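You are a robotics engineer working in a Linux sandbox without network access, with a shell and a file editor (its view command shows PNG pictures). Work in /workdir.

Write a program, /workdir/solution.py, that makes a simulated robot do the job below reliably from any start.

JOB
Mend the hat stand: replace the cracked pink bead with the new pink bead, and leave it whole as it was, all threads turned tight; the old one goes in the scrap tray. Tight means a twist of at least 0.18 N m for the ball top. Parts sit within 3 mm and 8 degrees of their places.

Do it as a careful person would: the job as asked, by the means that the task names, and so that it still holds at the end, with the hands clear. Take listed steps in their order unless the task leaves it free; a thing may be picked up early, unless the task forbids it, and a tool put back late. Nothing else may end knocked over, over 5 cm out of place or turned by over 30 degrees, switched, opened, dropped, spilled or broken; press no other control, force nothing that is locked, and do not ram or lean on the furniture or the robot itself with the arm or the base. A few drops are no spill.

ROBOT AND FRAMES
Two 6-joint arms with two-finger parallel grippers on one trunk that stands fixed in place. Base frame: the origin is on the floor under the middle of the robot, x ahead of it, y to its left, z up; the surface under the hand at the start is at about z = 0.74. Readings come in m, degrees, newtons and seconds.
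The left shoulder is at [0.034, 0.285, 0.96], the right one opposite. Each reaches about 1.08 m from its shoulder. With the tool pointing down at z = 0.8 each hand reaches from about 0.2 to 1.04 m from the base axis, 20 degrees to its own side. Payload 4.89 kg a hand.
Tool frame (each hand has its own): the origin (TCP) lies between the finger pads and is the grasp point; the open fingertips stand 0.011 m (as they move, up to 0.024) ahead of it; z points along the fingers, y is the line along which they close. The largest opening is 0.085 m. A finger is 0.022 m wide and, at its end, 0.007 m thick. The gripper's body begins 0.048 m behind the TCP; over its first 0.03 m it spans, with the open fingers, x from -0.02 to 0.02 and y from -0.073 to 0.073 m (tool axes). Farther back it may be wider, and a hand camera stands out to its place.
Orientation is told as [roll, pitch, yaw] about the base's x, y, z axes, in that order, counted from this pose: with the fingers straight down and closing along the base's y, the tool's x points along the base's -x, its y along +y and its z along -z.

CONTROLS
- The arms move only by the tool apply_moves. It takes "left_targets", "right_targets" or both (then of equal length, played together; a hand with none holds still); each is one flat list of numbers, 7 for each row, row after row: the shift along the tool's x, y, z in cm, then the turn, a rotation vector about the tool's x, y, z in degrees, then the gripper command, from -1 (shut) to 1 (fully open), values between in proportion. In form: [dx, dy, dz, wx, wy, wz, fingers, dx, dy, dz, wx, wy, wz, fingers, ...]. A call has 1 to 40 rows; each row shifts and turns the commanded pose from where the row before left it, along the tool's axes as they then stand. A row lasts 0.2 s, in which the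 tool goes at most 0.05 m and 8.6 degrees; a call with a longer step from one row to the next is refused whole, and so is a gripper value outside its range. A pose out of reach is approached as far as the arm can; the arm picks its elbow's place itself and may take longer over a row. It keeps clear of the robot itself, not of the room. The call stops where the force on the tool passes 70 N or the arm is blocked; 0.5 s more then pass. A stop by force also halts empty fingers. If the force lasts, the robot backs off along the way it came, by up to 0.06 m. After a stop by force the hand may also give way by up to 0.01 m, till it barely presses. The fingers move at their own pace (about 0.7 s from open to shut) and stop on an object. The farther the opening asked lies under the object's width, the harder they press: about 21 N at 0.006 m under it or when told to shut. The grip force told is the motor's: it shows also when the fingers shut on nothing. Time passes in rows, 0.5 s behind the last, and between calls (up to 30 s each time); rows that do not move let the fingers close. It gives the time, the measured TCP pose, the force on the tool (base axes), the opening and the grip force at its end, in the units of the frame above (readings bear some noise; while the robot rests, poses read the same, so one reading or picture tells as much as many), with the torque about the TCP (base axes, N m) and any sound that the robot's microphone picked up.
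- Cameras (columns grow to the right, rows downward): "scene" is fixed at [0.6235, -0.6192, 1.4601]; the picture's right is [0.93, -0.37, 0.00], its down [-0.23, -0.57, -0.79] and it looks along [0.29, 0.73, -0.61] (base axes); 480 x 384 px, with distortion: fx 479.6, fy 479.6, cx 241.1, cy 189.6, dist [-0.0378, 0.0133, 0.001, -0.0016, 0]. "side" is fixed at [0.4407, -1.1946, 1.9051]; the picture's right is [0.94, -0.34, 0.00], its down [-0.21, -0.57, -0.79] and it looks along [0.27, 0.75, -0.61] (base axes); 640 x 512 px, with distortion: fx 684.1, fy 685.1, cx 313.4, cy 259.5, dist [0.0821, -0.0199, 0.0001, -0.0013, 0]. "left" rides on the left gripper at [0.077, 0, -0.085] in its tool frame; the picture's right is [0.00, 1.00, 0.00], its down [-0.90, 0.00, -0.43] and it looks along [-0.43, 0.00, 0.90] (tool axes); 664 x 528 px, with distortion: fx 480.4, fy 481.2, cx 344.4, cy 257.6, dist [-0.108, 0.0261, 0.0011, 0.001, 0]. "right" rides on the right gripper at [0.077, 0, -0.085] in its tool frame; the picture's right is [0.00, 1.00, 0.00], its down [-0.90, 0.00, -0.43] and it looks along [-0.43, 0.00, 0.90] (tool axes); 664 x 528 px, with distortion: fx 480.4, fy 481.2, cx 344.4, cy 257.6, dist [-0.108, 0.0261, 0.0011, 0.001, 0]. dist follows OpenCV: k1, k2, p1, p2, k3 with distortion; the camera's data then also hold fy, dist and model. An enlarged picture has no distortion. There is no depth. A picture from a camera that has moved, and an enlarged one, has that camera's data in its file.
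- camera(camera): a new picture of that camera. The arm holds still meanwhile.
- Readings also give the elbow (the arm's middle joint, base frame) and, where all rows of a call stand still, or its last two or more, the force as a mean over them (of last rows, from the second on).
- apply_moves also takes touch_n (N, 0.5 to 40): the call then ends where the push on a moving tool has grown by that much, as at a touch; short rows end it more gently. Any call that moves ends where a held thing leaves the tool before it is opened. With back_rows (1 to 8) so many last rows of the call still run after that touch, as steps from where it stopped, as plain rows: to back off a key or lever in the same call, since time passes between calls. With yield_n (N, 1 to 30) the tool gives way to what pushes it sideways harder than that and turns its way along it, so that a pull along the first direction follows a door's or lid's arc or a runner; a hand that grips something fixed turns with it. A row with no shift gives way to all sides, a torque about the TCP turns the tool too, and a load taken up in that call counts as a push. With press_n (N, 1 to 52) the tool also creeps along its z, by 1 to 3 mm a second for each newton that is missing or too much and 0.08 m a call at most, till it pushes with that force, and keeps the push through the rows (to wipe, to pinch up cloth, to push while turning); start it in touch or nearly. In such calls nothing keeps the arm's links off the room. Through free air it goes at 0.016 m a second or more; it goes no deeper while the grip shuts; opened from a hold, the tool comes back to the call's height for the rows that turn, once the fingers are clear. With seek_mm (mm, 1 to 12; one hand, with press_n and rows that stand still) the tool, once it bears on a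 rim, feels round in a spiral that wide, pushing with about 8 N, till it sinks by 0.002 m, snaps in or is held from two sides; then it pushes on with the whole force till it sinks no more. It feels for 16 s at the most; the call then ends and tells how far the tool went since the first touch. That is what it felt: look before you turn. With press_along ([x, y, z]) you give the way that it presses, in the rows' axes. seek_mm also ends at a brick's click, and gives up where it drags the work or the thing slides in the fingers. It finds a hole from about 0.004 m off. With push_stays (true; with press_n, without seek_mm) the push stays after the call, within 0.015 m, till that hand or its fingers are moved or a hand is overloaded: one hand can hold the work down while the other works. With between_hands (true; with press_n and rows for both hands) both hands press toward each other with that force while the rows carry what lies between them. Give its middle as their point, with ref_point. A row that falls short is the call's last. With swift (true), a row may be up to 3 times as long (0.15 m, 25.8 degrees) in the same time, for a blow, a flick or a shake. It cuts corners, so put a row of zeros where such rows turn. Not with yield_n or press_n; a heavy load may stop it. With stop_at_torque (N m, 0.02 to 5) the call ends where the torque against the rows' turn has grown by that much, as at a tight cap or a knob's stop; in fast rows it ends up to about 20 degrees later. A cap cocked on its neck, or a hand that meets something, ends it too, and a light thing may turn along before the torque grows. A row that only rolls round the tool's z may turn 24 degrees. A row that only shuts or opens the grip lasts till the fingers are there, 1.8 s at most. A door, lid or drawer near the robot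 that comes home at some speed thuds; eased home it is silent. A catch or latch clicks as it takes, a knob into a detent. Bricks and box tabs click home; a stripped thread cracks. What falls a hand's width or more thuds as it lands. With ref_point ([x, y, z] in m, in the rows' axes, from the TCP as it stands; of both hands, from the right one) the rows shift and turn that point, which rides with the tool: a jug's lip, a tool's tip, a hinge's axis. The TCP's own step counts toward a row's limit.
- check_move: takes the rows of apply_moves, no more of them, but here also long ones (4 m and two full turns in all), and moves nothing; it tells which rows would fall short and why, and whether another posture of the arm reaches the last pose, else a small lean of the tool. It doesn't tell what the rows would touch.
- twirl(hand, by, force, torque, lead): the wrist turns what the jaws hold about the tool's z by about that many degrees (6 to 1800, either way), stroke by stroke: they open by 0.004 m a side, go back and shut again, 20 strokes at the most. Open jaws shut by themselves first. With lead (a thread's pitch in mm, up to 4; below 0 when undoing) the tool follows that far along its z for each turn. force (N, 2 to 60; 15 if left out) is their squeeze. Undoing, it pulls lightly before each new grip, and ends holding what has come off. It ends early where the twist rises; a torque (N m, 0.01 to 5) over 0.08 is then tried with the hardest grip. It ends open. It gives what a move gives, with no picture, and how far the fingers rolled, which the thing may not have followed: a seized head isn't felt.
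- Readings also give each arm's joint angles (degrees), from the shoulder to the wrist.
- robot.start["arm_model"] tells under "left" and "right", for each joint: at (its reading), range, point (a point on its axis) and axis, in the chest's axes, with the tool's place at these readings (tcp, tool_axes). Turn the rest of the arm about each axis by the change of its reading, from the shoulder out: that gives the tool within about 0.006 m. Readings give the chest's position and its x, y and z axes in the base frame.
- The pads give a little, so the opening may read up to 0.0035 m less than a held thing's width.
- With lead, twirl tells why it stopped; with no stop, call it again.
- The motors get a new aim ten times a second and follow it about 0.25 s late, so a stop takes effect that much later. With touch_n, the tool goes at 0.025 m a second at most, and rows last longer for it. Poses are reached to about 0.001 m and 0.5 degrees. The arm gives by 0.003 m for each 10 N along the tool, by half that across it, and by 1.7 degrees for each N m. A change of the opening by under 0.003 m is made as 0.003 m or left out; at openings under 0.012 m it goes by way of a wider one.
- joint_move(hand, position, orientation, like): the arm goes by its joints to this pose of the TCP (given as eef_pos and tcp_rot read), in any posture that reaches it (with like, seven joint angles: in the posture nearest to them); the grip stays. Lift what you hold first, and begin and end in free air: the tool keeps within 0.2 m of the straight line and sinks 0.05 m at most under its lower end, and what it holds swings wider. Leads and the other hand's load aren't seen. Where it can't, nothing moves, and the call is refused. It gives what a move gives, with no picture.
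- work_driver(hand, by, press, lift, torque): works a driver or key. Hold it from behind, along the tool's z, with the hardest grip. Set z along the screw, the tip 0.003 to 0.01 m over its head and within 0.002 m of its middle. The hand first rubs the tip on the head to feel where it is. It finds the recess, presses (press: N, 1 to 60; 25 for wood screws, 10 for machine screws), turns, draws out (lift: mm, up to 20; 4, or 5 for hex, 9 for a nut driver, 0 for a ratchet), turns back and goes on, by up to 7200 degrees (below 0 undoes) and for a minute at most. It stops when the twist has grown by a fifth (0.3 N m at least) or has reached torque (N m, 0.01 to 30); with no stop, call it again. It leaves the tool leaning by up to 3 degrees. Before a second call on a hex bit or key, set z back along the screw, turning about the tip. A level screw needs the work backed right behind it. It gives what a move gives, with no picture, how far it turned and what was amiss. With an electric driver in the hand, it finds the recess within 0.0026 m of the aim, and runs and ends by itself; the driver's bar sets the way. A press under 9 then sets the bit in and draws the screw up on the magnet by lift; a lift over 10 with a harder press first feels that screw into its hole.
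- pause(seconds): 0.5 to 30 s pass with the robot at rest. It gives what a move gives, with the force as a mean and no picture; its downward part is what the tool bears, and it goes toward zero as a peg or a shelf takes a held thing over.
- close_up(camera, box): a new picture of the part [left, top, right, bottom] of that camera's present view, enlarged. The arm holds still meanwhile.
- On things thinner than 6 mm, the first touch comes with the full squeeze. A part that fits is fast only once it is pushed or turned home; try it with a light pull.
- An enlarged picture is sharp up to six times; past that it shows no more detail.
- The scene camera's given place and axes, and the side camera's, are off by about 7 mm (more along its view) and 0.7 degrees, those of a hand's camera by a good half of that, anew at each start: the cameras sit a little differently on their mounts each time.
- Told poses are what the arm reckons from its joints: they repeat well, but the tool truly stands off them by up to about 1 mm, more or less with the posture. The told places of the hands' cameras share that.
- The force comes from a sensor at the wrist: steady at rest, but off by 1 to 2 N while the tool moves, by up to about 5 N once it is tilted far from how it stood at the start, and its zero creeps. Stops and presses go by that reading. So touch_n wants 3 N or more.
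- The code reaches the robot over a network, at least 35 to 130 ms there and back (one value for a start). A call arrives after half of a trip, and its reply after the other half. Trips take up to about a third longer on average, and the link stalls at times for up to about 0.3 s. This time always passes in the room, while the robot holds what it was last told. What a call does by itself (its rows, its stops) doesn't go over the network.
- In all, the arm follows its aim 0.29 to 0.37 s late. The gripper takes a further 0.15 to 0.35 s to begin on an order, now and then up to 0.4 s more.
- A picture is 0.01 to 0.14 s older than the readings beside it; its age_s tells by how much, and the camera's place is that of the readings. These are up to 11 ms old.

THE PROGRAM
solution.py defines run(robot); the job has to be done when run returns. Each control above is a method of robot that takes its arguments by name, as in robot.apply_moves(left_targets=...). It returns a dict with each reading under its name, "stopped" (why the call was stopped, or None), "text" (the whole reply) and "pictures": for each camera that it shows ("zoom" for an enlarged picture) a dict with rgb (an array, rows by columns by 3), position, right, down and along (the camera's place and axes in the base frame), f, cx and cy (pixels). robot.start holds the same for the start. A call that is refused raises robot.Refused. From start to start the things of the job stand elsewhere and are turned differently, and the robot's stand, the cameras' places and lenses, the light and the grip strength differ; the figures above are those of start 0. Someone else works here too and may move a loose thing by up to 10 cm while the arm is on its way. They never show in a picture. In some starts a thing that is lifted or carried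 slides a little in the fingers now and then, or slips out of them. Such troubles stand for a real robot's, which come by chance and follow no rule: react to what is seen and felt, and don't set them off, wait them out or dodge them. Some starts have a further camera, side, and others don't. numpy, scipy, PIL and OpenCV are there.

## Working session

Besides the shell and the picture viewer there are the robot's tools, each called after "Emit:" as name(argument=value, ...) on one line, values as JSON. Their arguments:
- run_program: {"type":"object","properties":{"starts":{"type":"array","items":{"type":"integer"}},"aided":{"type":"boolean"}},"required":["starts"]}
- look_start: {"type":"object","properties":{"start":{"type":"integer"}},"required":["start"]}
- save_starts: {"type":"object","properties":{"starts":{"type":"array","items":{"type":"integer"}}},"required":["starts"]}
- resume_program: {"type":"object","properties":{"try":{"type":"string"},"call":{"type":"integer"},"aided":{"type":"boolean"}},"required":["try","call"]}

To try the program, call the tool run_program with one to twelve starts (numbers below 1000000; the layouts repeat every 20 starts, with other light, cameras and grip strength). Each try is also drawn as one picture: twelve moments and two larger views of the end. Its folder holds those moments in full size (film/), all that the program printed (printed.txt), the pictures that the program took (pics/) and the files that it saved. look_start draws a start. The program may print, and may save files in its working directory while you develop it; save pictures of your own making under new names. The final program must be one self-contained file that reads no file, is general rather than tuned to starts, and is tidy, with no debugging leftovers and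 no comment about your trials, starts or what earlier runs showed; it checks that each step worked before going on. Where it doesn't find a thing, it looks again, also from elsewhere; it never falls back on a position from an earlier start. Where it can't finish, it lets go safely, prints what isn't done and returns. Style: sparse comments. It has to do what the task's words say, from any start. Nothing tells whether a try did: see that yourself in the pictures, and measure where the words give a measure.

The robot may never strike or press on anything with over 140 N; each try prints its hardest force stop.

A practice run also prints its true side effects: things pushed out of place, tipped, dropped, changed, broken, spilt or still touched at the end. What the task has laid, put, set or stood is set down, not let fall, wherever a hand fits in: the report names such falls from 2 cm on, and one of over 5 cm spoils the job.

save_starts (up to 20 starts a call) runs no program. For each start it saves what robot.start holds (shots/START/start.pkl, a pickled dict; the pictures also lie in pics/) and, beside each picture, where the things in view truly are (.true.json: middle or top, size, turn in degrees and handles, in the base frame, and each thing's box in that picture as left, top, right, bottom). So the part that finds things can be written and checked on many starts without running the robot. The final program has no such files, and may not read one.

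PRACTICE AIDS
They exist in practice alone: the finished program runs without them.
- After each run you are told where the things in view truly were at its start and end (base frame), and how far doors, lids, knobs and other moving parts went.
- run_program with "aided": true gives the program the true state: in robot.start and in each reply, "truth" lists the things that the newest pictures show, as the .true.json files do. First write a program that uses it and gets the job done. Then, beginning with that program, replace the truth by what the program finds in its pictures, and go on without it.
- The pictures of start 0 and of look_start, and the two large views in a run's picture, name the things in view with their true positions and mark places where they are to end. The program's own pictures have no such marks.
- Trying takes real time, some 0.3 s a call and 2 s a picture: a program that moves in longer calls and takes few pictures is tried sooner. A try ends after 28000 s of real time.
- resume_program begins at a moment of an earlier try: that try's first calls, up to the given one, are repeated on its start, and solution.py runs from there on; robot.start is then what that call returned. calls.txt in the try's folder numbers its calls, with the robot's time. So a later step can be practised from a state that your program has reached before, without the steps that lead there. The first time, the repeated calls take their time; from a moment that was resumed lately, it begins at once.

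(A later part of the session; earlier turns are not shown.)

```bash
cd /workdir; cat $(ls -d runs/* | tail -1)/printed.txt
```

```text
[at] t=5.0 p=[0.8561, 0.0733, 0.9332] r=[0.0, 0.0, 0.0] F=[0.3, 0.5, 0.0] T=[-0.07, 0.04, 0.0] w=0.0851 gf=0.1 el=30.7 stop=None []
       ball top [0.856, 0.073, 0.937] -97.0 0 [0.911, 0.962]
       hat stand foot [0.856, 0.073, 0.835] -97.0 0 [0.749, 0.921]
       teal bead [0.856, 0.073, 0.893] -97.0 0 [0.875, 0.911]
[grip] t=7.1 p=[0.8561, 0.073, 0.9334] r=[0.0, 0.0, 0.0] F=[0.3, 0.5, 0.5] T=[-0.06, 0.02, 0.0] w=0.0541 gf=20.2 el=30.6 stop=None []
       ball top [0.856, 0.073, 0.937] -97.0 0 [0.911, 0.962]
       hat stand foot [0.856, 0.073, 0.835] -97.0 0 [0.749, 0.921]
       teal bead [0.856, 0.073, 0.893] -97.0 0 [0.875, 0.911]
[turn] t=8.5 p=[0.8561, 0.073, 0.9334] r=[0.0, 0.0, 2.7] F=[0.3, 0.3, 0.8] T=[-0.01, 0.02, -0.07] w=0.0541 gf=20.4 el=30.6 stop=None []
       ball top [0.856, 0.073, 0.937] -95.0 0 [0.911, 0.962]
       hat stand foot [0.856, 0.073, 0.835] -97.0 0 [0.749, 0.921]
       teal bead [0.856, 0.073, 0.893] -97.0 0 [0.875, 0.911]
[turn] t=9.8 p=[0.8561, 0.073, 0.9334] r=[0.0, 0.0, 6.0] F=[0.4, 0.4, 0.2] T=[-0.05, 0.04, -0.06] w=0.0541 gf=21.0 el=30.6 stop=None []
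       ball top [0.856, 0.073, 0.937] -92.0 0 [0.911, 0.962]
       hat stand foot [0.856, 0.073, 0.835] -97.0 0 [0.749, 0.921]
       teal bead [0.856, 0.073, 0.893] -97.0 0 [0.875, 0.911]
[turn] t=11.1 p=[0.8561, 0.073, 0.9334] r=[0.0, 0.0, 8.8] F=[0.5, 0.0, 0.1] T=[0.02, 0.06, -0.06] w=0.0541 gf=21.0 el=30.6 stop=None []
       ball top [0.856, 0.073, 0.937] -89.0 0 [0.911, 0.962]
       hat stand foot [0.856, 0.073, 0.835] -97.0 0 [0.749, 0.921]
       teal bead [0.856, 0.073, 0.893] -97.0 0 [0.875, 0.911]
[turn] t=12.4 p=[0.8561, 0.073, 0.9335] r=[0.0, 0.0, 11.9] F=[0.5, 0.0, 0.3] T=[0.01, 0.04, -0.05] w=0.0541 gf=20.5 el=30.6 stop=None []
       ball top [0.856, 0.073, 0.937] -86.0 0 [0.911, 0.962]
       hat stand foot [0.856, 0.073, 0.835] -97.0 0 [0.749, 0.921]
       teal bead [0.856, 0.073, 0.893] -97.0 0 [0.875, 0.911]
[turn] t=13.8 p=[0.8561, 0.073, 0.9335] r=[0.0, 0.0, 14.8] F=[0.3, -0.2, 0.0] T=[0.04, 0.03, -0.02] w=0.0541 gf=21.2 el=30.6 stop=None []
       ball top [0.856, 0.073, 0.937] -83.0 0 [0.911, 0.962]
       hat stand foot [0.856, 0.073, 0.835] -97.0 0 [0.749, 0.921]
       teal bead [0.856, 0.073, 0.893] -97.0 0 [0.875, 0.911]
[turn] t=15.1 p=[0.8561, 0.073, 0.9335] r=[0.0, 0.0, 17.8] F=[0.2, 0.4, 0.4] T=[-0.04, 0.01, -0.03] w=0.0541 gf=20.8 el=30.6 stop=None []
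       ball top [0.856, 0.073, 0.937] -80.0 0 [0.911, 0.962]
       hat stand foot [0.856, 0.073, 0.835] -97.0 0 [0.749, 0.921]
       teal bead [0.856, 0.073, 0.893] -97.0 0 [0.875, 0.911]
[turn] t=16.4 p=[0.8561, 0.0731, 0.9335] r=[0.0, 0.0, 21.0] F=[0.5, -0.1, 0.7] T=[0.03, 0.03, -0.02] w=0.0541 gf=21.1 el=30.6 stop=None []
       ball top [0.856, 0.073, 0.937] -77.0 0 [0.911, 0.962]
       hat stand foot [0.856, 0.073, 0.835] -97.0 0 [0.749, 0.921]
       teal bead [0.856, 0.073, 0.893] -97.0 0 [0.875, 0.911]
[turn] t=17.8 p=[0.8561, 0.0731, 0.9335] r=[0.0, 0.0, 23.9] F=[0.7, 0.3, 0.3] T=[-0.02, 0.09, -0.03] w=0.0541 gf=20.6 el=30.6 stop=None []
       ball top [0.856, 0.073, 0.937] -74.0 0 [0.911, 0.962]
       hat stand foot [0.856, 0.073, 0.835] -97.0 0 [0.749, 0.921]
       teal bead [0.856, 0.073, 0.893] -97.0 0 [0.875, 0.911]
[turn] t=19.7 p=[0.856, 0.0732, 0.9336] r=[0.0, 0.0, 64.0] F=[0.2, 0.2, 2.6] T=[-0.01, 0.03, 0.02] w=0.0541 gf=21.1 el=30.7 stop=None []
       ball top [0.856, 0.073, 0.937] -34.0 0 [0.911, 0.963]
       hat stand foot [0.856, 0.073, 0.835] -97.0 0 [0.749, 0.921]
       teal bead [0.856, 0.073, 0.893] -97.0 0 [0.875, 0.911]
[turn] t=21.6 p=[0.8559, 0.0731, 0.9336] r=[0.0, 0.0, 104.2] F=[0.8, 0.2, 3.0] T=[-0.02, 0.1, -0.01] w=0.0541 gf=20.7 el=30.8 stop=None []
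       ball top [0.856, 0.073, 0.937] 7.0 0 [0.911, 0.963]
       hat stand foot [0.856, 0.073, 0.835] -97.0 0 [0.749, 0.921]
       teal bead [0.856, 0.073, 0.893] -97.0 0 [0.875, 0.911]
[turn] t=23.5 p=[0.8559, 0.0729, 0.9337] r=[0.0, 0.0, 144.2] F=[-2.9, 1.3, 3.4] T=[-0.01, 0.01, -0.02] w=0.0541 gf=20.6 el=30.5 stop=None []
       ball top [0.856, 0.073, 0.937] 47.0 0 [0.911, 0.963]
       hat stand foot [0.856, 0.073, 0.835] -97.0 0 [0.749, 0.922]
       teal bead [0.856, 0.073, 0.893] -97.0 0 [0.875, 0.911]
[twirl] t=70.1 p=[0.856, 0.0727, 0.9354] r=[-0.4, -0.3, -36.0] F=[-0.2, 0.3, 0.3] T=[-0.05, -0.04, 0.01] w=0.0675 gf=0.0 el=30.9 stop=None ['fingers rolled: -360.0', 'strokes: 4']
       ball top [0.856, 0.073, 0.938] 46.0 0 [0.913, 0.964]
       hat stand foot [0.856, 0.073, 0.835] -97.0 0 [0.749, 0.921]
       teal bead [0.856, 0.073, 0.893] -97.0 0 [0.875, 0.911]
[twirl] t=107.8 p=[0.8557, 0.0724, 0.937] r=[-1.4, -0.3, -36.2] F=[-0.1, 0.9, -0.2] T=[-0.13, -0.02, 0.01] w=0.0675 gf=0.1 el=30.0 stop=None ['fingers rolled: -360.0', 'strokes: 4']
       ball top [0.856, 0.072, 0.94] 45.0 0 [0.914, 0.965]
       hat stand foot [0.856, 0.072, 0.835] -97.0 0 [0.749, 0.921]
       teal bead [0.856, 0.072, 0.893] -96.0 0 [0.875, 0.911]
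[twirl] t=145.5 p=[0.8564, 0.0717, 0.9386] r=[-2.1, -0.1, -36.0] F=[0.6, 0.0, 0.0] T=[0.0, 0.08, 0.0] w=0.0669 gf=0.0 el=28.4 stop=None ['fingers rolled: -360.0', 'strokes: 4']
       ball top [0.856, 0.072, 0.941] 40.0 0 [0.915, 0.967]
       hat stand foot [0.856, 0.072, 0.835] -97.0 0 [0.749, 0.921]
       teal bead [0.856, 0.072, 0.893] -96.0 0 [0.875, 0.911]
[twirl] t=184.8 p=[0.8567, 0.0705, 0.9404] r=[-1.8, -0.1, -36.0] F=[0.7, 0.2, 0.2] T=[-0.03, 0.08, -0.01] w=0.0656 gf=0.0 el=27.7 stop=None ['fingers rolled: -360.0', 'strokes: 4']
       ball top [0.856, 0.071, 0.942] 39.0 0 [0.916, 0.968]
       hat stand foot [0.856, 0.071, 0.835] -95.0 0 [0.749, 0.921]
       teal bead [0.856, 0.071, 0.893] -94.0 0 [0.875, 0.911]
[twirl] t=224.2 p=[0.8558, 0.0699, 0.9428] r=[-1.7, -0.1, -36.3] F=[0.4, 0.4, 0.3] T=[-0.06, 0.06, -0.01] w=0.0659 gf=0.0 el=27.9 stop=None ['fingers rolled: -360.0', 'strokes: 4']
       ball top [0.856, 0.07, 0.943] 39.0 0 [0.918, 0.969]
       hat stand foot [0.856, 0.07, 0.835] -93.0 0 [0.749, 0.921]
       teal bead [0.856, 0.07, 0.893] -93.0 0 [0.875, 0.911]
[twirl] t=262.5 p=[0.8566, 0.0691, 0.9457] r=[-1.9, 0.2, -36.6] F=[0.2, -0.2, 0.4] T=[0.02, 0.03, -0.02] w=0.0659 gf=0.1 el=25.8 stop=None ['fingers rolled: -360.0', 'strokes: 4']
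       ball top [0.856, 0.069, 0.944] 38.0 0 [0.918, 0.97]
       hat stand foot [0.856, 0.069, 0.835] -84.0 0 [0.749, 0.921]
       teal bead [0.856, 0.069, 0.893] -84.0 0 [0.875, 0.911]
```

```bash
cd /workdir; cat > dev/lib1.py <<'EOF'
import numpy as np, cv2, pickle
from scipy.spatial.transform import Rotation as Rot
R0 = np.diag([-1.0, 1.0, -1.0])
UP = np.array([0, 0, 1.0])
def rot(yaw=0, pitch=0, roll=0):
    return Rot.from_euler('xyz', [roll, pitch, yaw], degrees=True).as_matrix() @ R0
def wrap(a): return (a + 180) % 360 - 180
def gcmd(w): return float(np.clip(w / 0.085 * 2 - 1, -1, 1))
def posture(side, p, R):
    s = 1 if side == 'left' else -1
    w = p - 0.242 * R[:, 2] - [0.06, 0.42 * s, 0.96]
    az = np.arctan2(w[1], w[0]) + s * np.arcsin(0.134 / np.hypot(w[0], w[1]))
    u = np.array([np.cos(az), np.sin(az), 0]); n = np.cross(UP, u)
    a5 = np.cross(R[:, 2], n); a5 /= np.linalg.norm(a5)
    q = w - 0.1 * a5
    reach = np.hypot(q @ u, q[2])
    j6 = np.degrees(np.arctan2(-R[:, 1] @ a5, -R[:, 0] @ a5))
    return reach, j6, np.degrees(az)
class Arm:
    def __init__(s, bot, side):
        s.b = bot; s.side = side; s.g = 1.0
    def get(s, k): return s.b.last[s.side + '_' + k]
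    @property
    def p(s): return np.array(s.get('eef_pos'))
    @property
    def R(s):
        r, p, y = s.get('tcp_rot'); return rot(y, p, r)
    @property
    def yaw(s):
        az = posture(s.side, s.p, s.R)[2]
        j6 = s.get('joint angles')[6] * (1 if s.side == 'left' else -1)
        return az + j6 + wrap(s.get('tcp_rot')[2] - az - j6)
    def send(s, rows, **kw):
        for i in range(0, len(rows), 40):
            rep = s.b.note(s.b.r.apply_moves(**{s.side + '_targets': [float(x) for r in rows[i:i + 40] for x in r]}, **kw))
            if rep['stopped']: break
        return rep
    def go(s, p=None, yaw=None, pitch=None, w=None, step=0.04, tail=1, **kw):
        if w is not None: s.g = gcmd(w)
        p0, R, y0 = s.p, s.R, s.yaw; r0, t0 = s.get('tcp_rot')[:2]
        p = p0 if p is None else np.array(p, float); yaw = y0 if yaw is None else yaw; pitch = t0 if pitch is None else pitch
        n = max(1, int(np.ceil(max(np.linalg.norm(p - p0) / step, np.hypot(yaw - y0, pitch - t0) / 8))))
        rows = []
        for i in range(1, n + 1):
            f = i / n; Rn = rot(y0 + (yaw - y0) * f, t0 + (pitch - t0) * f, r0 * (1 - f))
            rows.append([*(R.T @ (p - p0) / n * 100), *Rot.from_matrix(R.T @ Rn).as_rotvec(degrees=True), s.g]); R = Rn
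        return s.send(rows + [[0] * 6 + [s.g]] * tail, **kw)
    def roll(s, deg, dz=0, tail=2, rate=24, **kw):
        n = int(np.ceil(abs(deg) / rate))
        return s.send([[0, 0, -dz * 100 / n, 0, 0, -deg / n, s.g]] * n + [[0] * 6 + [s.g]] * tail, **kw)
    def grip(s, w):
        s.g = gcmd(w); return s.send([[0] * 6 + [s.g]])
    def still(s, n=3): return s.send([[0] * 6 + [s.g]] * n)
    def say(s, tag='', things=()):
        rep = s.b.last; h = s.side
        extra = [l for l in rep['text'].split('\n') if not l.startswith(('left', 'right', 'chest', 'clock'))]
        print(f"[{tag}] t={rep['clock']} p={rep[h+'_eef_pos']} r={rep[h+'_tcp_rot']} F={rep[h+'_force']} T={rep[h+'_torque']} w={rep[h+'_width']} gf={rep[h+'_gripper_force']} el={rep[h+'_joint angles'][3]} j6={rep[h+'_joint angles'][6]} stop={rep['stopped']}", extra or '')
        if things:
            print('        ', ' | '.join(f"{n}: {s.b.truth[n]['centre']} y{s.b.truth[n]['yaw']} t{s.b.truth[n]['tilt']}" for n in things if n in s.b.truth))
class Bot:
    def __init__(s, robot):
        s.r = robot; s.last = robot.start; s.truth = {}
        s.note(robot.start); s.left = Arm(s, 'left'); s.right = Arm(s, 'right')
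    def note(s, rep):
        if 'left_eef_pos' in rep: s.last = rep
        for o in rep.get('truth') or []: s.truth[o['name']] = o
        return rep
    def cam(s, c): return s.note(s.r.camera(camera=c))['pictures'][c]
    def T(s, n): return np.array(s.truth[n].get('centre', s.truth[n].get('top')))
EOF
cat > dev/p3.py <<'EOF'
def run(robot):
    b = Bot(robot); a = b.left
    TH=('ball top','hat stand foot','teal bead')
    c = b.T('ball top')
    a.go([c[0]-0.08, c[1], 1.0], 0, 0); a.go([c[0], c[1], 0.99]); a.go([c[0], c[1], 0.935], tail=2); a.go([c[0], c[1], 0.935],0,0, tail=2)
    print(posture('left',a.p,a.R)); a.say('at')
    a.grip(0); a.still(5); a.say('grip')
    for i in range(14):
        a.roll(-3, tail=4); b.cam('scene'); a.say('tight', TH)
        if abs(a.get('torque')[2])>0.3: break
    a.grip(0.066); a.still(); b.cam('scene'); a.say('open',TH); a.grip(0); a.still(5); a.say('grip')
    for i in range(14):
        a.roll(4, tail=4); b.cam('scene'); a.say('undo', TH)
    z=0.935; tot=0
    for k in range(14):
        a.grip(0.066); a.roll(-165-a.yaw); a.go([c[0],c[1],z],pitch=0); a.grip(0); a.still(); a.say('grip')
        d=300; z+=0.00125*d/360; tot+=d
        a.roll(d,0.00125*d/360,tail=3); a.say(f'turned {tot}'); f0=a.get('force')[2]
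        a.go(a.p+UP*0.0015,tail=3); b.cam('scene'); a.say('pull',TH)
        if a.get('force')[2]>f0-1.5: break
        a.go([c[0],c[1],z])
    a.go(a.p+UP*0.015,tail=3); b.cam('scene'); a.say('off',TH)
    b.cam('left')
    robot.close_up(camera='scene', box=[170, 90, 290, 220])
EOF
cat dev/lib1.py dev/p3.py > solution.py
```

```text
(no output)
```

Emit:
run_program(starts=[0], aided=true)

```text
start 0: the program ran to its end; ended at 191 s after 142 calls; force stops 0; side effects: hs ball is still touched; picture: runs/004_start0/film.png
truly, at the start (base frame, m): hat stand foot middle [0.856, 0.073, 0.835], turned -97.0 degrees; white bead middle [0.856, 0.073, 0.785], turned -97.0 degrees; yellow bead middle [0.856, 0.073, 0.821], turned -97.0 degrees; pink bead middle [0.863, 0.187, 0.767], turned 68.0 degrees; teal bead middle [0.856, 0.073, 0.893], turned -97.0 degrees; ball top middle [0.856, 0.073, 0.937], turned -97.0 degrees; cracked pink bead middle [0.856, 0.073, 0.857], turned -97.0 degrees; scrap top [0.813, -0.116, 0.753], turned -90.0 degrees; scrap tray middle [0.813, -0.116, 0.761], turned -90.0 degrees
truly, at the end (base frame, m): hat stand foot middle [0.856, 0.073, 0.835], turned -13.0 degrees; white bead middle [0.856, 0.073, 0.785], turned -13.0 degrees; yellow bead middle [0.856, 0.073, 0.821], turned -13.0 degrees; pink bead middle [0.863, 0.187, 0.767], turned 68.0 degrees; teal bead middle [0.856, 0.073, 0.893], turned -13.0 degrees; ball top middle [0.856, 0.073, 0.961], turned 149.0 degrees; cracked pink bead middle [0.856, 0.073, 0.857], turned -13.0 degrees; scrap top [0.813, -0.116, 0.753], turned -90.0 degrees; mending board middle [0.893, 0.084, 0.744], turned -90.0 degrees; scrap tray middle [0.813, -0.116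, 0.761], turned -90.0 degrees; hat stand leaflet middle [1.214, 0.0, 0.873], turned -85.0 degrees
0.856, 0.074, 0.9406] r=[0.0, -0.3, 135.3] F=[0.4, 2.3, 0.8] T=[0.06, 0.07, -0.01] w=0.0528 gf=20.5 el=29.1 j6=150.0 stop=None 
[pull] t=141.9 p=[0.8561, 0.0742, 0.9405] r=[0.0, -0.3, 135.2] F=[0.9, 1.2, -2.5] T=[0.02, 0.13, 0.0] w=0.0528 gf=20.8 el=29.2 j6=149.8 stop=None 
         ball top: [0.855, 0.075, 0.942] y-31.0 t0 | hat stand foot: [0.855, 0.076, 0.835] y-26.0 t0 | teal bead: [0.855, 0.075, 0.893] y-26.0 t0
[grip] t=152.3 p=[0.8555, 0.0743, 0.941] r=[0.1, -0.1, -164.8] F=[0.6, 2.3, 1.0] T=[0.07, 0.0, 0.0] w=0.0528 gf=20.3 el=30.0 j6=-150.2 stop=None 
[turned 1800] t=156.2 p=[0.8562, 0.0746, 0.942] r=[-0.1, -0.2, 135.2] F=[2.3, 2.1, 0.4] T=[0.01, 0.05, 0.01] w=0.0528 gf=20.8 el=29.2 j6=149.8 stop=None 
[pull] t=157.7 p=[0.8564, 0.0741, 0.9421] r=[-0.2, -0.2, 135.0] F=[2.0, 2.2, -1.9] T=[0.05, 0.03, -0.01] w=0.0528 gf=20.7 el=29.1 j6=149.6 stop=None 
         ball top: [0.856, 0.075, 0.943] y-91.0 t1 | hat stand foot: [0.857, 0.076, 0.836] y-13.0 t1 | teal bead: [0.856, 0.075, 0.894] y-13.0 t1
[grip] t=167.9 p=[0.8555, 0.0734, 0.9413] r=[0.3, 0.0, -164.8] F=[0.3, 0.0, 0.1] T=[0.0, 0.04, 0.01] w=0.0528 gf=20.8 el=30.2 j6=-150.2 stop=None 
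[turned 2100] t=171.8 p=[0.8556, 0.0732, 0.9423] r=[0.1, 0.2, 135.1] F=[0.0, -0.1, 0.4] T=[-0.01, 0.06, 0.02] w=0.0528 gf=21.0 el=29.7 j6=149.7 stop=None 
[pull] t=173.2 p=[0.8556, 0.0732, 0.9423] r=[0.1, 0.1, 135.1] F=[0.1, -0.2, -2.4] T=[0.04, 0.07, 0.02] w=0.0528 gf=20.3 el=29.7 j6=149.7 stop=None 
         ball top: [0.856, 0.073, 0.944] y-151.0 t0 | hat stand foot: [0.856, 0.073, 0.835] y-13.0 t0 | teal bead: [0.856, 0.073, 0.893] y-13.0 t0
[grip] t=183.7 p=[0.8559, 0.0729, 0.9424] r=[-0.1, 0.4, -164.9] F=[0.0, 0.5, 0.3] T=[-0.01, 0.04, 0.01] w=0.0528 gf=20.0 el=29.8 j6=-150.1 stop=None 
[turned 2400] t=187.5 p=[0.856, 0.0729, 0.9434] r=[-0.4, 0.0, 135.2] F=[0.7, 0.4, -0.1] T=[-0.06, 0.1, 0.0] w=0.0528 gf=20.8 el=29.5 j6=149.9 stop=None 
[pull] t=189.0 p=[0.8564, 0.073, 0.9451] r=[0.1, 0.2, 135.1] F=[0.4, 0.2, -0.4] T=[-0.03, 0.04, 0.0] w=0.0528 gf=21.0 el=29.2 j6=149.8 stop=None 
         ball top: [0.856, 0.073, 0.946] y149.0 t0 | hat stand foot: [0.856, 0.073, 0.835] y-13.0 t0 | teal bead: [0.856, 0.073, 0.893] y-13.0 t0
[off] t=190.5 p=[0.856, 0.073, 0.9603] r=[0.1, 0.2, 135.1] F=[0.8, 0.2, -0.5] T=[-0.02, 0.1, -0.01] w=0.0528 gf=20.6 el=26.7 j6=149.8 stop=None 
         ball top: [0.856, 0.073, 0.961] y149.0 t0 | hat stand foot: [0.856, 0.073, 0.835] y-13.0 t0 | teal bead: [0.856, 0.073, 0.893] y-13.0 t0
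```

```bash
cd /workdir; cat $(ls -d runs/* | tail -1)/printed.txt | sed 's/stop=None//; s/hat stand //' | paste -sd'\n' | awk '/^ /{printf " %s\n",$0;next}{printf "\n%s",$0}' | tr -s ' \n' | cut -c1-290
```

```text
(np.float64(0.7888131437671403), np.float64(14.678049737042581), np.float64(-14.678049737042581))
[at] t=6.7 p=[0.8563, 0.0729, 0.9354] r=[0.0, 0.0, 0.0] F=[0.3, -0.2, 0.2] T=[0.04, 0.02, 0.02] w=0.0851 gf=0.2 el=30.2 j6=14.7 
[grip] t=10.4 p=[0.8563, 0.073, 0.9356] r=[0.0, 0.0, 0.0] F=[0.4, 0.4, 2.7] T=[-0.05, 0.01, 0.03] w=0.0541 gf=20.1 el=30.2 j6=14.7 
[tight] t=12.1 p=[0.8563, 0.073, 0.9356] r=[0.0, 0.0, -2.8] F=[1.1, -0.4, 3.2] T=[0.04, 0.1, 0.16] w=0.0541 gf=21.2 el=30.3 j6=11.9 ball top: [0.856, 0.073, 0.937] y-100.0 t0 | foot: [0.856, 0.073, 0.835] y-98.0 t0 | teal bead: [0.856, 0.073, 0.893] y-98.0 t0
[tight] t=13.8 p=[0.8563, 0.073, 0.9356] r=[0.0, 0.0, -5.4] F=[0.5, -0.6, 2.8] T=[0.07, 0.03, 0.19] w=0.0541 gf=21.0 el=30.3 j6=9.2 ball top: [0.856, 0.073, 0.937] y-103.0 t0 | foot: [0.856, 0.073, 0.835] y-98.0 t0 | teal bead: [0.856, 0.073, 0.893] y-98.0 t0
[tight] t=15.5 p=[0.8562, 0.0729, 0.9356] r=[0.0, 0.0, -8.5] F=[0.6, -0.2, 3.4] T=[0.01, 0.06, 0.22] w=0.0541 gf=20.8 el=30.3 j6=6.2 ball top: [0.856, 0.073, 0.937] y-106.0 t0 | foot: [0.856, 0.073, 0.835] y-98.0 t0 | teal bead: [0.856, 0.073, 0.893] y-98.0 t0
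[tight] t=17.2 p=[0.856, 0.0728, 0.9355] r=[0.0, 0.0, -11.8] F=[-0.2, 0.3, 2.7] T=[-0.05, 0.01, 0.22] w=0.0541 gf=20.4 el=30.4 j6=2.9 ball top: [0.856, 0.073, 0.937] y-109.0 t0 | foot: [0.856, 0.073, 0.835] y-101.0 t0 | teal bead: [0.856, 0.073, 0.893] y-101.0 t0
[tight] t=19.0 p=[0.8559, 0.0728, 0.9354] r=[-0.1, 0.0, -14.5] F=[-0.1, -0.1, 3.2] T=[-0.03, 0.01, 0.19] w=0.0541 gf=20.9 el=30.5 j6=0.2 ball top: [0.856, 0.073, 0.937] y-112.0 t0 | foot: [0.856, 0.073, 0.835] y-103.0 t0 | teal bead: [0.856, 0.073, 0.893] y-103.0 t0
[tight] t=20.7 p=[0.8558, 0.0728, 0.9354] r=[-0.1, 0.0, -17.6] F=[-0.1, -0.1, 3.2] T=[-0.03, 0.03, 0.23] w=0.0541 gf=21.2 el=30.5 j6=-2.9 ball top: [0.855, 0.073, 0.937] y-115.0 t0 | foot: [0.855, 0.073, 0.835] y-106.0 t0 | teal bead: [0.855, 0.073, 0.893] y-106.0 t0
[tight] t=22.4 p=[0.856, 0.0739, 0.9352] r=[-0.1, 0.0, -20.6] F=[-0.5, 0.6, 0.5] T=[-0.02, 0.02, 0.16] w=0.0541 gf=20.8 el=30.5 j6=-6.0 ball top: [0.856, 0.074, 0.937] y-118.0 t0 | foot: [0.856, 0.074, 0.835] y-109.0 t0 | teal bead: [0.856, 0.074, 0.893] y-109.0 t0
[tight] t=24.1 p=[0.8559, 0.0722, 0.9354] r=[-0.2, 0.0, -23.9] F=[-0.5, -2.4, 0.3] T=[-0.06, 0.03, 0.0] w=0.0541 gf=21.0 el=30.2 j6=-9.2 ball top: [0.856, 0.073, 0.937] y-121.0 t0 | foot: [0.856, 0.072, 0.835] y-112.0 t0 | teal bead: [0.856, 0.072, 0.893] y-112.0 t0
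[tight] t=25.9 p=[0.8563, 0.0737, 0.9351] r=[-0.1, 0.1, -26.8] F=[0.5, 2.1, 0.0] T=[0.06, -0.04, 0.06] w=0.0541 gf=20.6 el=30.3 j6=-12.2 ball top: [0.856, 0.074, 0.937] y-124.0 t0 | foot: [0.856, 0.074, 0.835] y-115.0 t0 | teal bead: [0.856, 0.074, 0.893] y-115.0 t0
[tight] t=27.6 p=[0.8558, 0.0723, 0.9353] r=[-0.2, 0.1, -30.1] F=[-1.0, -1.9, 0.3] T=[-0.08, 0.09, 0.03] w=0.0541 gf=20.9 el=30.2 j6=-15.4 ball top: [0.856, 0.073, 0.937] y-127.0 t0 | foot: [0.856, 0.073, 0.835] y-118.0 t0 | teal bead: [0.856, 0.073, 0.893] y-119.0 t0
[tight] t=29.3 p=[0.8564, 0.0742, 0.9354] r=[0.0, 0.0, -33.1] F=[-0.2, 2.8, 1.6] T=[-0.03, 0.02, 0.01] w=0.0541 gf=21.0 el=30.2 j6=-18.5 ball top: [0.856, 0.075, 0.937] y-130.0 t0 | foot: [0.856, 0.075, 0.835] y-121.0 t0 | teal bead: [0.856, 0.075, 0.893] y-122.0 t0
[tight] t=31.0 p=[0.8562, 0.0725, 0.9351] r=[-0.1, 0.0, -35.7] F=[0.2, 0.4, 0.0] T=[-0.08, 0.06, 0.18] w=0.0541 gf=20.8 el=30.1 j6=-21.0 ball top: [0.856, 0.073, 0.937] y-133.0 t0 | foot: [0.856, 0.073, 0.835] y-124.0 t0 | teal bead: [0.856, 0.073, 0.893] y-124.0 t0
[tight] t=32.8 p=[0.8563, 0.0725, 0.9351] r=[-0.1, 0.0, -38.6] F=[0.1, -0.2, -0.2] T=[0.03, 0.02, 0.18] w=0.0541 gf=21.1 el=30.1 j6=-23.9 ball top: [0.856, 0.073, 0.937] y-136.0 t0 | foot: [0.856, 0.073, 0.835] y-127.0 t0 | teal bead: [0.856, 0.073, 0.893] y-127.0 t0
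[tight] t=34.5 p=[0.8562, 0.0725, 0.9351] r=[-0.1, 0.0, -41.5] F=[0.1, 0.1, -0.3] T=[-0.03, 0.01, 0.15] w=0.0541 gf=20.8 el=30.0 j6=-26.9 ball top: [0.856, 0.073, 0.937] y-139.0 t0 | foot: [0.856, 0.073, 0.835] y-130.0 t0 | teal bead: [0.856, 0.073, 0.893] y-130.0 t0
[open] t=37.1 p=[0.8562, 0.0724, 0.9351] r=[-0.1, 0.0, -42.1] F=[0.5, 0.5, -0.1] T=[-0.06, 0.05, 0.0] w=0.0659 gf=0.0 el=30.0 j6=-27.4 ball top: [0.856, 0.073, 0.937] y-139.0 t0 | foot: [0.856, 0.073, 0.835] y-130.0 t0 | teal bead: [0.856, 0.073, 0.893] y-130.0 t0
[grip] t=40.9 p=[0.8562, 0.0724, 0.9353] r=[-0.1, 0.0, -42.0] F=[0.7, 0.3, 2.8] T=[-0.03, 0.04, 0.01] w=0.0541 gf=20.6 el=30.0 j6=-27.4 
[undo] t=42.5 p=[0.8562, 0.0725, 0.9351] r=[-0.1, 0.0, -38.2] F=[0.2, 0.3, 0.4] T=[0.0, 0.04, -0.07] w=0.0536 gf=19.2 el=30.1 j6=-23.5 ball top: [0.856, 0.073, 0.937] y-139.0 t0 | foot: [0.856, 0.073, 0.835] y-130.0 t0 | teal bead: [0.856, 0.073, 0.893] y-130.0 t0
[undo] t=44.3 p=[0.8562, 0.0724, 0.9351] r=[-0.1, 0.0, -34.0] F=[0.3, 0.1, 0.3] T=[0.02, 0.03, -0.13] w=0.0528 gf=19.0 el=30.2 j6=-19.4 ball top: [0.856, 0.073, 0.937] y-138.0 t0 | foot: [0.856, 0.073, 0.835] y-129.0 t0 | teal bead: [0.856, 0.073, 0.893] y-129.0 t0
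[undo] t=46.0 p=[0.8561, 0.0725, 0.9351] r=[-0.1, 0.0, -30.3] F=[0.2, 0.4, 0.6] T=[-0.05, 0.05, -0.16] w=0.0528 gf=19.0 el=30.2 j6=-15.6 ball top: [0.856, 0.073, 0.937] y-135.0 t0 | foot: [0.856, 0.073, 0.835] y-126.0 t0 | teal bead: [0.856, 0.073, 0.893] y-126.0 t0
[undo] t=47.7 p=[0.8561, 0.0725, 0.935] r=[0.0, 0.0, -26.4] F=[0.3, 0.3, 0.2] T=[-0.06, 0.05, -0.14] w=0.0528 gf=18.8 el=30.3 j6=-11.7 ball top: [0.856, 0.073, 0.937] y-131.0 t0 | foot: [0.856, 0.073, 0.835] y-122.0 t0 | teal bead: [0.856, 0.073, 0.893] y-122.0 t0
[undo] t=49.4 p=[0.8562, 0.0726, 0.935] r=[0.0, 0.0, -22.4] F=[0.2, 0.7, -0.2] T=[-0.01, -0.01, -0.12] w=0.0528 gf=18.9 el=30.3 j6=-7.7 ball top: [0.856, 0.073, 0.937] y-127.0 t0 | foot: [0.856, 0.073, 0.835] y-118.0 t0 | teal bead: [0.856, 0.073, 0.893] y-119.0 t0
[undo] t=51.2 p=[0.8561, 0.0725, 0.9349] r=[0.1, 0.0, -18.3] F=[-0.2, 0.0, 0.2] T=[0.0, -0.02, -0.16] w=0.0528 gf=18.5 el=30.4 j6=-3.6 ball top: [0.856, 0.073, 0.937] y-123.0 t0 | foot: [0.856, 0.073, 0.835] y-115.0 t0 | teal bead: [0.856, 0.073, 0.893] y-115.0 t0
[undo] t=52.9 p=[0.8561, 0.0725, 0.9349] r=[0.1, 0.0, -14.1] F=[0.5, 0.9, 0.1] T=[-0.05, 0.1, -0.11] w=0.0528 gf=18.4 el=30.4 j6=0.6 ball top: [0.856, 0.073, 0.937] y-119.0 t0 | foot: [0.856, 0.073, 0.835] y-111.0 t0 | teal bead: [0.856, 0.073, 0.893] y-111.0 t0
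[undo] t=54.6 p=[0.856, 0.0725, 0.9348] r=[0.1, 0.0, -10.1] F=[-0.1, 0.4, 0.3] T=[0.0, -0.02, -0.15] w=0.0528 gf=18.3 el=30.3 j6=4.6 ball top: [0.856, 0.073, 0.937] y-116.0 t0 | foot: [0.856, 0.073, 0.835] y-107.0 t0 | teal bead: [0.856, 0.073, 0.893] y-107.0 t0
[undo] t=56.3 p=[0.856, 0.0725, 0.9348] r=[0.2, 0.0, -6.2] F=[0.3, 0.5, 0.2] T=[-0.04, 0.05, -0.17] w=0.0528 gf=18.8 el=30.3 j6=8.6 ball top: [0.856, 0.073, 0.937] y-112.0 t0 | foot: [0.856, 0.073, 0.835] y-103.0 t0 | teal bead: [0.856, 0.073, 0.893] y-103.0 t0
[undo] t=58.0 p=[0.8559, 0.0725, 0.9348] r=[0.2, 0.0, -2.4] F=[0.4, 0.5, 0.5] T=[-0.03, 0.04, -0.11] w=0.0528 gf=18.3 el=30.3 j6=12.4 ball top: [0.856, 0.073, 0.937] y-108.0 t0 | foot: [0.856, 0.073, 0.835] y-100.0 t0 | teal bead: [0.856, 0.073, 0.893] y-100.0 t0
[undo] t=59.8 p=[0.8559, 0.0724, 0.9347] r=[0.2, 0.0, 1.6] F=[0.2, 0.2, 0.7] T=[-0.01, 0.03, -0.17] w=0.0528 gf=17.9 el=30.2 j6=16.4 ball top: [0.855, 0.073, 0.937] y-104.0 t0 | foot: [0.855, 0.073, 0.835] y-96.0 t0 | teal bead: [0.855, 0.073, 0.893] y-96.0 t0
[undo] t=61.5 p=[0.8558, 0.0724, 0.9347] r=[0.2, 0.0, 6.0] F=[-0.2, 0.1, 0.1] T=[-0.02, 0.02, -0.14] w=0.0528 gf=18.4 el=30.2 j6=20.7 ball top: [0.855, 0.073, 0.937] y-100.0 t0 | foot: [0.855, 0.073, 0.835] y-92.0 t0 | teal bead: [0.855, 0.073, 0.893] y-92.0 t0
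[undo] t=63.2 p=[0.8557, 0.0733, 0.9348] r=[0.2, 0.0, 9.9] F=[-0.1, 0.7, -0.1] T=[0.0, 0.04, -0.09] w=0.0528 gf=18.7 el=30.1 j6=24.6 ball top: [0.856, 0.073, 0.937] y-96.0 t0 | foot: [0.856, 0.073, 0.835] y-88.0 t0 | teal bead: [0.856, 0.073, 0.893] y-88.0 t0
[undo] t=65.0 p=[0.8556, 0.0731, 0.9348] r=[0.2, 0.1, 13.8] F=[0.0, 0.1, 0.3] T=[-0.02, 0.0, -0.13] w=0.0528 gf=18.3 el=30.1 j6=28.5 ball top: [0.856, 0.073, 0.937] y-92.0 t0 | foot: [0.856, 0.073, 0.835] y-85.0 t0 | teal bead: [0.856, 0.073, 0.893] y-84.0 t0
[grip] t=73.2 p=[0.8568, 0.0732, 0.9357] r=[0.2, -0.1, -164.6] F=[0.3, -0.1, 0.5] T=[-0.01, 0.02, 0.01] w=0.0531 gf=20.6 el=30.2 j6=-150.0 
[turned 300] t=77.0 p=[0.8567, 0.0734, 0.9366] r=[0.1, 0.1, 135.1] F=[1.3, 1.3, 0.5] T=[0.0, 0.01, 0.04] w=0.0531 gf=21.0 el=30.2 j6=149.7 
[pull] t=78.5 p=[0.8568, 0.0734, 0.9366] r=[0.1, 0.1, 135.1] F=[0.1, 0.6, -2.3] T=[-0.03, 0.03, 0.01] w=0.0531 gf=20.2 el=30.1 j6=149.7 ball top: [0.856, 0.075, 0.938] y-152.0 t0 | foot: [0.856, 0.075, 0.835] y-64.0 t0 | teal bead: [0.856, 0.075, 0.893] y-64.0 t0
[grip] t=88.9 p=[0.8564, 0.0734, 0.9366] r=[0.0, 0.3, -164.6] F=[-0.4, 2.3, 0.5] T=[-0.09, 0.02, 0.0] w=0.0531 gf=21.1 el=31.0 j6=-150.0 
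[turned 600] t=92.8 p=[0.8564, 0.0732, 0.9374] r=[0.0, 0.1, 135.3] F=[1.8, 1.5, 0.6] T=[-0.04, 0.11, 0.03] w=0.0531 gf=20.6 el=30.1 j6=150.0 
[pull] t=94.2 p=[0.8565, 0.0731, 0.9374] r=[0.0, 0.1, 135.2] F=[0.8, 0.4, -4.7] T=[-0.05, 0.13, 0.01] w=0.0531 gf=20.9 el=30.0 j6=149.9 ball top: [0.857, 0.073, 0.939] y148.0 t0 | foot: [0.857, 0.074, 0.835] y-56.0 t0 | teal bead: [0.857, 0.074, 0.893] y-56.0 t0
[grip] t=104.7 p=[0.8556, 0.0732, 0.9367] r=[0.1, 0.1, -165.0] F=[-1.6, 1.5, 0.1] T=[-0.11, -0.05, -0.02] w=0.0531 gf=21.1 el=30.7 j6=-150.4 
[turned 900] t=108.5 p=[0.8563, 0.0723, 0.9379] r=[0.0, -0.2, 135.2] F=[-1.1, 1.0, -0.8] T=[-0.23, -0.02, 0.0] w=0.0531 gf=20.5 el=29.3 j6=149.9 
[pull] t=110.0 p=[0.8564, 0.0721, 0.938] r=[0.0, -0.2, 135.1] F=[-0.5, -0.2, -4.0] T=[-0.12, 0.03, -0.01] w=0.0531 gf=20.7 el=29.1 j6=149.9 ball top: [0.858, 0.071, 0.94] y89.0 t0 | foot: [0.858, 0.072, 0.835] y-47.0 t0 | teal bead: [0.858, 0.071, 0.893] y-47.0 t0
[grip] t=120.8 p=[0.8561, 0.0725, 0.9384] r=[-0.1, 0.1, -165.1] F=[-0.4, -2.1, 1.2] T=[-0.01, 0.06, 0.03] w=0.0528 gf=21.1 el=29.9 j6=-150.4 
[turned 1200] t=124.7 p=[0.8555, 0.0716, 0.94] r=[0.2, -0.1, 135.3] F=[-2.2, 0.8, 2.4] T=[-0.11, 0.07, -0.02] w=0.0528 gf=20.9 el=29.2 j6=150.0 
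[pull] t=126.2 p=[0.8561, 0.0727, 0.94] r=[0.0, -0.3, 134.8] F=[-1.6, 0.1, -2.4] T=[-0.15, 0.04, -0.03] w=0.0528 gf=21.0 el=29.0 j6=149.5 ball top: [0.857, 0.072, 0.942] y29.0 t1 | foot: [0.855, 0.073, 0.836] y-37.0 t1 | teal bead: [0.856, 0.072, 0.894] y-37.0 t1
[grip] t=136.6 p=[0.8554, 0.0734, 0.9396] r=[0.1, 0.1, -164.6] F=[0.0, 0.7, 0.0] T=[-0.05, 0.06, -0.01] w=0.0528 gf=20.4 el=30.5 j6=-149.9 
[turned 1500] t=140.4 p=[0.856, 0.074, 0.9406] r=[0.0, -0.3, 135.3] F=[0.4, 2.3, 0.8] T=[0.06, 0.07, -0.01] w=0.0528 gf=20.5 el=29.1 j6=150.0 
[pull] t=141.9 p=[0.8561, 0.0742, 0.9405] r=[0.0, -0.3, 135.2] F=[0.9, 1.2, -2.5] T=[0.02, 0.13, 0.0] w=0.0528 gf=20.8 el=29.2 j6=149.8 ball top: [0.855, 0.075, 0.942] y-31.0 t0 | foot: [0.855, 0.076, 0.835] y-26.0 t0 | teal bead: [0.855, 0.075, 0.893] y-26.0 t0
[grip] t=152.3 p=[0.8555, 0.0743, 0.941] r=[0.1, -0.1, -164.8] F=[0.6, 2.3, 1.0] T=[0.07, 0.0, 0.0] w=0.0528 gf=20.3 el=30.0 j6=-150.2 
[turned 1800] t=156.2 p=[0.8562, 0.0746, 0.942] r=[-0.1, -0.2, 135.2] F=[2.3, 2.1, 0.4] T=[0.01, 0.05, 0.01] w=0.0528 gf=20.8 el=29.2 j6=149.8 
[pull] t=157.7 p=[0.8564, 0.0741, 0.9421] r=[-0.2, -0.2, 135.0] F=[2.0, 2.2, -1.9] T=[0.05, 0.03, -0.01] w=0.0528 gf=20.7 el=29.1 j6=149.6 ball top: [0.856, 0.075, 0.943] y-91.0 t1 | foot: [0.857, 0.076, 0.836] y-13.0 t1 | teal bead: [0.856, 0.075, 0.894] y-13.0 t1
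[grip] t=167.9 p=[0.8555, 0.0734, 0.9413] r=[0.3, 0.0, -164.8] F=[0.3, 0.0, 0.1] T=[0.0, 0.04, 0.01] w=0.0528 gf=20.8 el=30.2 j6=-150.2 
[turned 2100] t=171.8 p=[0.8556, 0.0732, 0.9423] r=[0.1, 0.2, 135.1] F=[0.0, -0.1, 0.4] T=[-0.01, 0.06, 0.02] w=0.0528 gf=21.0 el=29.7 j6=149.7 
[pull] t=173.2 p=[0.8556, 0.0732, 0.9423] r=[0.1, 0.1, 135.1] F=[0.1, -0.2, -2.4] T=[0.04, 0.07, 0.02] w=0.0528 gf=20.3 el=29.7 j6=149.7 ball top: [0.856, 0.073, 0.944] y-151.0 t0 | foot: [0.856, 0.073, 0.835] y-13.0 t0 | teal bead: [0.856, 0.073, 0.893] y-13.0 t0
[grip] t=183.7 p=[0.8559, 0.0729, 0.9424] r=[-0.1, 0.4, -164.9] F=[0.0, 0.5, 0.3] T=[-0.01, 0.04, 0.01] w=0.0528 gf=20.0 el=29.8 j6=-150.1 
[turned 2400] t=187.5 p=[0.856, 0.0729, 0.9434] r=[-0.4, 0.0, 135.2] F=[0.7, 0.4, -0.1] T=[-0.06, 0.1, 0.0] w=0.0528 gf=20.8 el=29.5 j6=149.9 
[pull] t=189.0 p=[0.8564, 0.073, 0.9451] r=[0.1, 0.2, 135.1] F=[0.4, 0.2, -0.4] T=[-0.03, 0.04, 0.0] w=0.0528 gf=21.0 el=29.2 j6=149.8 ball top: [0.856, 0.073, 0.946] y149.0 t0 | foot: [0.856, 0.073, 0.835] y-13.0 t0 | teal bead: [0.856, 0.073, 0.893] y-13.0 t0
[off] t=190.5 p=[0.856, 0.073, 0.9603] r=[0.1, 0.2, 135.1] F=[0.8, 0.2, -0.5] T=[-0.02, 0.1, -0.01] w=0.0528 gf=20.6 el=26.7 j6=149.8 ball top: [0.856, 0.073, 0.961] y149.0 t0 | foot: [0.856, 0.073, 0.835] y-13.0 t0 | teal bead: [0.856, 0.073, 0.893] y-13.0 t0
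```

```bash
cd /workdir; tail -4 runs/004_start0/calls.txt; cat > dev/show.sh <<'EOF'
#!/bin/bash
d=${1:-$(ls -d runs/* | tail -1)}
cat $d/printed.txt | sed 's/stop=None//; s/hat stand //' | awk '/^ /{printf " %s",$0;next}{printf "\n%s",$0}' | tr -s ' \n' | cut -c1-${2:-300}
EOF
chmod +x dev/show.sh
cat >> dev/lib1.py <<'EOF'
def project(pic, P):
    d = np.array(P) - pic['position']; z = d @ pic['along']
    x, y = d @ pic['right'] / z, d @ pic['down'] / z
    if 'dist' in pic:
        k1, k2, p1, p2, _ = pic['dist']; r2 = x * x + y * y; g = 1 + k1 * r2 + k2 * r2 * r2
        x, y = x * g + 2 * p1 * x * y + p2 * (r2 + 2 * x * x), y * g + p1 * (r2 + 2 * y * y) + 2 * p2 * x * y
    return np.array([pic['f'] * x + pic['cx'], pic.get('fy', pic['f']) * y + pic['cy']]), z
def zoom(b, cam, P, r):
    pic = b.cam(cam); (u, v), z = project(pic, P); s = r * pic['f'] / z
    return b.note(b.r.close_up(camera=cam, box=[int(u - 1.25 * s), int(v - s), int(u + 1.25 * s), int(v + s)]))['pictures']['zoom']
EOF
cat > dev/p4.py <<'EOF'
def run(robot):
    b = Bot(robot); a = b.left; a.g=-1; r=b.right
    TH=('ball top','hat stand foot','teal bead')
    c=np.array([0.856,0.073,0.96])
    a.go(c+[-0.01,0,0.02], yaw=40)
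    r.go([0.68,-0.12,1.0],yaw=45,pitch=-50,w=0.085); r.go([0.70,-0.10,0.92],yaw=47,pitch=-75); r.say('r')
    zoom(b,'right',[0.856,0.073,0.94],0.04)
    a.go(c+[-0.06,0.10,0.0], yaw=140)
    b.cam('right')
    r.go([0.6,-0.2,1.05],yaw=20,pitch=-30)
    park=np.array([0.76,0.26,0.749+0.0245])
    a.go([*park[:2],0.95],yaw=0); a.go(park+UP*0.012); a.go(park-UP*0.01,step=0.002,touch_n=4); a.say('touch'); a.still(); b.cam('left'); a.say('down',TH)
    a.grip(0.07); a.go(a.p+UP*0.06); b.cam('left'); a.say('left',TH)
    a.go([0.76,0.26,1.0]); a.go([0.78,0.1,1.02],yaw=150,pitch=0); a.go(pitch=30)
    t=np.array([0.856,0.073,0.893]); z=rot(150,30)[:,2]
    a.go(t-z*0.08); a.say('pre'); print(posture('left',a.p,a.R)); zoom(b,'left',t+UP*0.02,0.035)
    a.go(t-z*0.006,step=0.02,tail=2); a.say('at'); b.cam('left'); a.grip(0); b.cam('left'); a.say('grip',TH)
    robot.close_up(camera='scene', box=[130, 50, 330, 250])
    a.go(a.p+UP*0.055,step=0.005); b.cam('left'); a.say('up',TH)
    robot.close_up(camera='scene', box=[130, 50, 330, 250])
    p=a.p; a.go(p+[-0.035,0,0]); b.cam('left'); a.say('aside',TH)
    for off in (0.0,0.001,0.002,0.003,-0.002,-0.003):
        a.go(p+[off,0,0],tail=2); a.say(f'over {off}'); a.go(p+[off,0,-0.025],step=0.002,touch_n=3); a.say('ins'); a.still(); b.cam('left'); a.say('ins',TH); a.go(p+[off,0,0],step=0.005)
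EOF
cat dev/lib1.py dev/p4.py > solution.py
```

```text
139 190.5 s apply_moves
140 190.6 s camera
141 190.6 s camera
142 190.7 s close_up
```

Emit:
resume_program(try="runs/004_start0", call=139, aided=true)

```text
start 0: the program ran to its end; ended at 274 s after 62 calls; force stops 0; side effects: hs teal is still touched; picture: runs/005_start0/film.png
truly, at the start (base frame, m): hat stand foot middle [0.856, 0.073, 0.835], turned -97.0 degrees; white bead middle [0.856, 0.073, 0.785], turned -97.0 degrees; yellow bead middle [0.856, 0.073, 0.821], turned -97.0 degrees; pink bead middle [0.863, 0.187, 0.767], turned 68.0 degrees; teal bead middle [0.856, 0.073, 0.893], turned -97.0 degrees; ball top middle [0.856, 0.073, 0.937], turned -97.0 degrees; cracked pink bead middle [0.856, 0.073, 0.857], turned -97.0 degrees; scrap top [0.813, -0.116, 0.753], turned -90.0 degrees; scrap tray middle [0.813, -0.116, 0.761], turned -90.0 degrees
truly, at the end (base frame, m): hat stand foot middle [0.856, 0.073, 0.835], turned -13.0 degrees; white bead middle [0.856, 0.073, 0.785], turned -13.0 degrees; yellow bead middle [0.856, 0.073, 0.821], turned -13.0 degrees; pink bead middle [0.863, 0.187, 0.767], turned 68.0 degrees; teal bead middle [0.853, 0.074, 0.948], turned -13.0 degrees; ball top middle [0.76, 0.26, 0.775], turned 14.0 degrees; cracked pink bead middle [0.856, 0.073, 0.857], turned -13.0 degrees; scrap top [0.813, -0.116, 0.753], turned -90.0 degrees; mending board middle [0.893, 0.084, 0.744], turned -90.0 degrees; scrap tray middle [0.813, -0.116, 0.761], turned -90.0 degrees; hat stand leaflet middle [1.214, 0.0, 0.873], turned -85.0 degrees
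] w=0.0448 gf=21.2 el=71.4 j6=164.1 stop=stopped in row 7 (left hand): the force on the tool changed by as much as was asked; the commanded pose now lies on the row's line, as far along as the tool got ["stopped in row 7 (left hand): the force on the tool changed by as much as was asked; the commanded pose now lies on the row's line, as far along as the tool got"]
[ins] t=261.0 p=[0.8558, 0.0745, 0.9448] r=[0.0, 30.1, 149.7] F=[-0.9, 0.8, -1.2] T=[-0.09, -0.16, -0.01] w=0.0448 gf=20.3 el=71.4 j6=164.1 stop=None 
         ball top: [0.76, 0.26, 0.775] y14.0 t0 | hat stand foot: [0.856, 0.073, 0.835] y-13.0 t0 | teal bead: [0.859, 0.073, 0.939] y-13.0 t0
[over -0.002] t=263.6 p=[0.8504, 0.0747, 0.9532] r=[0.0, 30.2, 149.7] F=[-0.5, 0.6, -2.1] T=[-0.1, -0.18, -0.01] w=0.0448 gf=21.0 el=72.2 j6=164.1 stop=None 
[ins] t=265.7 p=[0.8512, 0.0748, 0.9435] r=[0.0, 30.2, 149.7] F=[0.3, 0.3, -1.2] T=[-0.07, -0.25, 0.03] w=0.0448 gf=20.6 el=72.6 j6=164.1 stop=stopped in row 8 (left hand): the force on the tool changed by as much as was asked; the commanded pose now lies on the row's line, as far along as the tool got ["stopped in row 8 (left hand): the force on the tool changed by as much as was asked; the commanded pose now lies on the row's line, as far along as the tool got"]
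[ins] t=267.0 p=[0.851, 0.0747, 0.9436] r=[0.0, 30.2, 149.7] F=[-0.6, 0.4, -1.4] T=[-0.06, -0.21, 0.03] w=0.0448 gf=20.6 el=72.6 j6=164.1 stop=None 
         ball top: [0.76, 0.26, 0.775] y14.0 t0 | hat stand foot: [0.856, 0.073, 0.835] y-13.0 t0 | teal bead: [0.855, 0.073, 0.938] y-13.0 t0
[over -0.003] t=269.8 p=[0.85, 0.0743, 0.9537] r=[0.0, 30.2, 149.7] F=[-1.2, 1.2, -1.8] T=[-0.18, -0.26, -0.03] w=0.0448 gf=20.8 el=72.2 j6=164.2 stop=None 
[ins] t=271.8 p=[0.8498, 0.074, 0.9451] r=[0.0, 30.2, 149.7] F=[-1.1, 0.8, -0.6] T=[-0.12, -0.24, -0.01] w=0.0448 gf=20.4 el=72.8 j6=164.2 stop=stopped in row 7 (left hand): the force on the tool changed by as much as was asked; the commanded pose now lies on the row's line, as far along as the tool got ["stopped in row 7 (left hand): the force on the tool changed by as much as was asked; the commanded pose now lies on the row's line, as far along as the tool got"]
[ins] t=273.1 p=[0.8498, 0.074, 0.9451] r=[0.0, 30.2, 149.7] F=[-0.7, 1.2, -1.0] T=[-0.15, -0.17, -0.03] w=0.0448 gf=20.6 el=72.8 j6=164.2 stop=None 
         ball top: [0.76, 0.26, 0.775] y14.0 t0 | hat stand foot: [0.856, 0.073, 0.835] y-13.0 t0 | teal bead: [0.853, 0.072, 0.939] y-13.0 t0
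```

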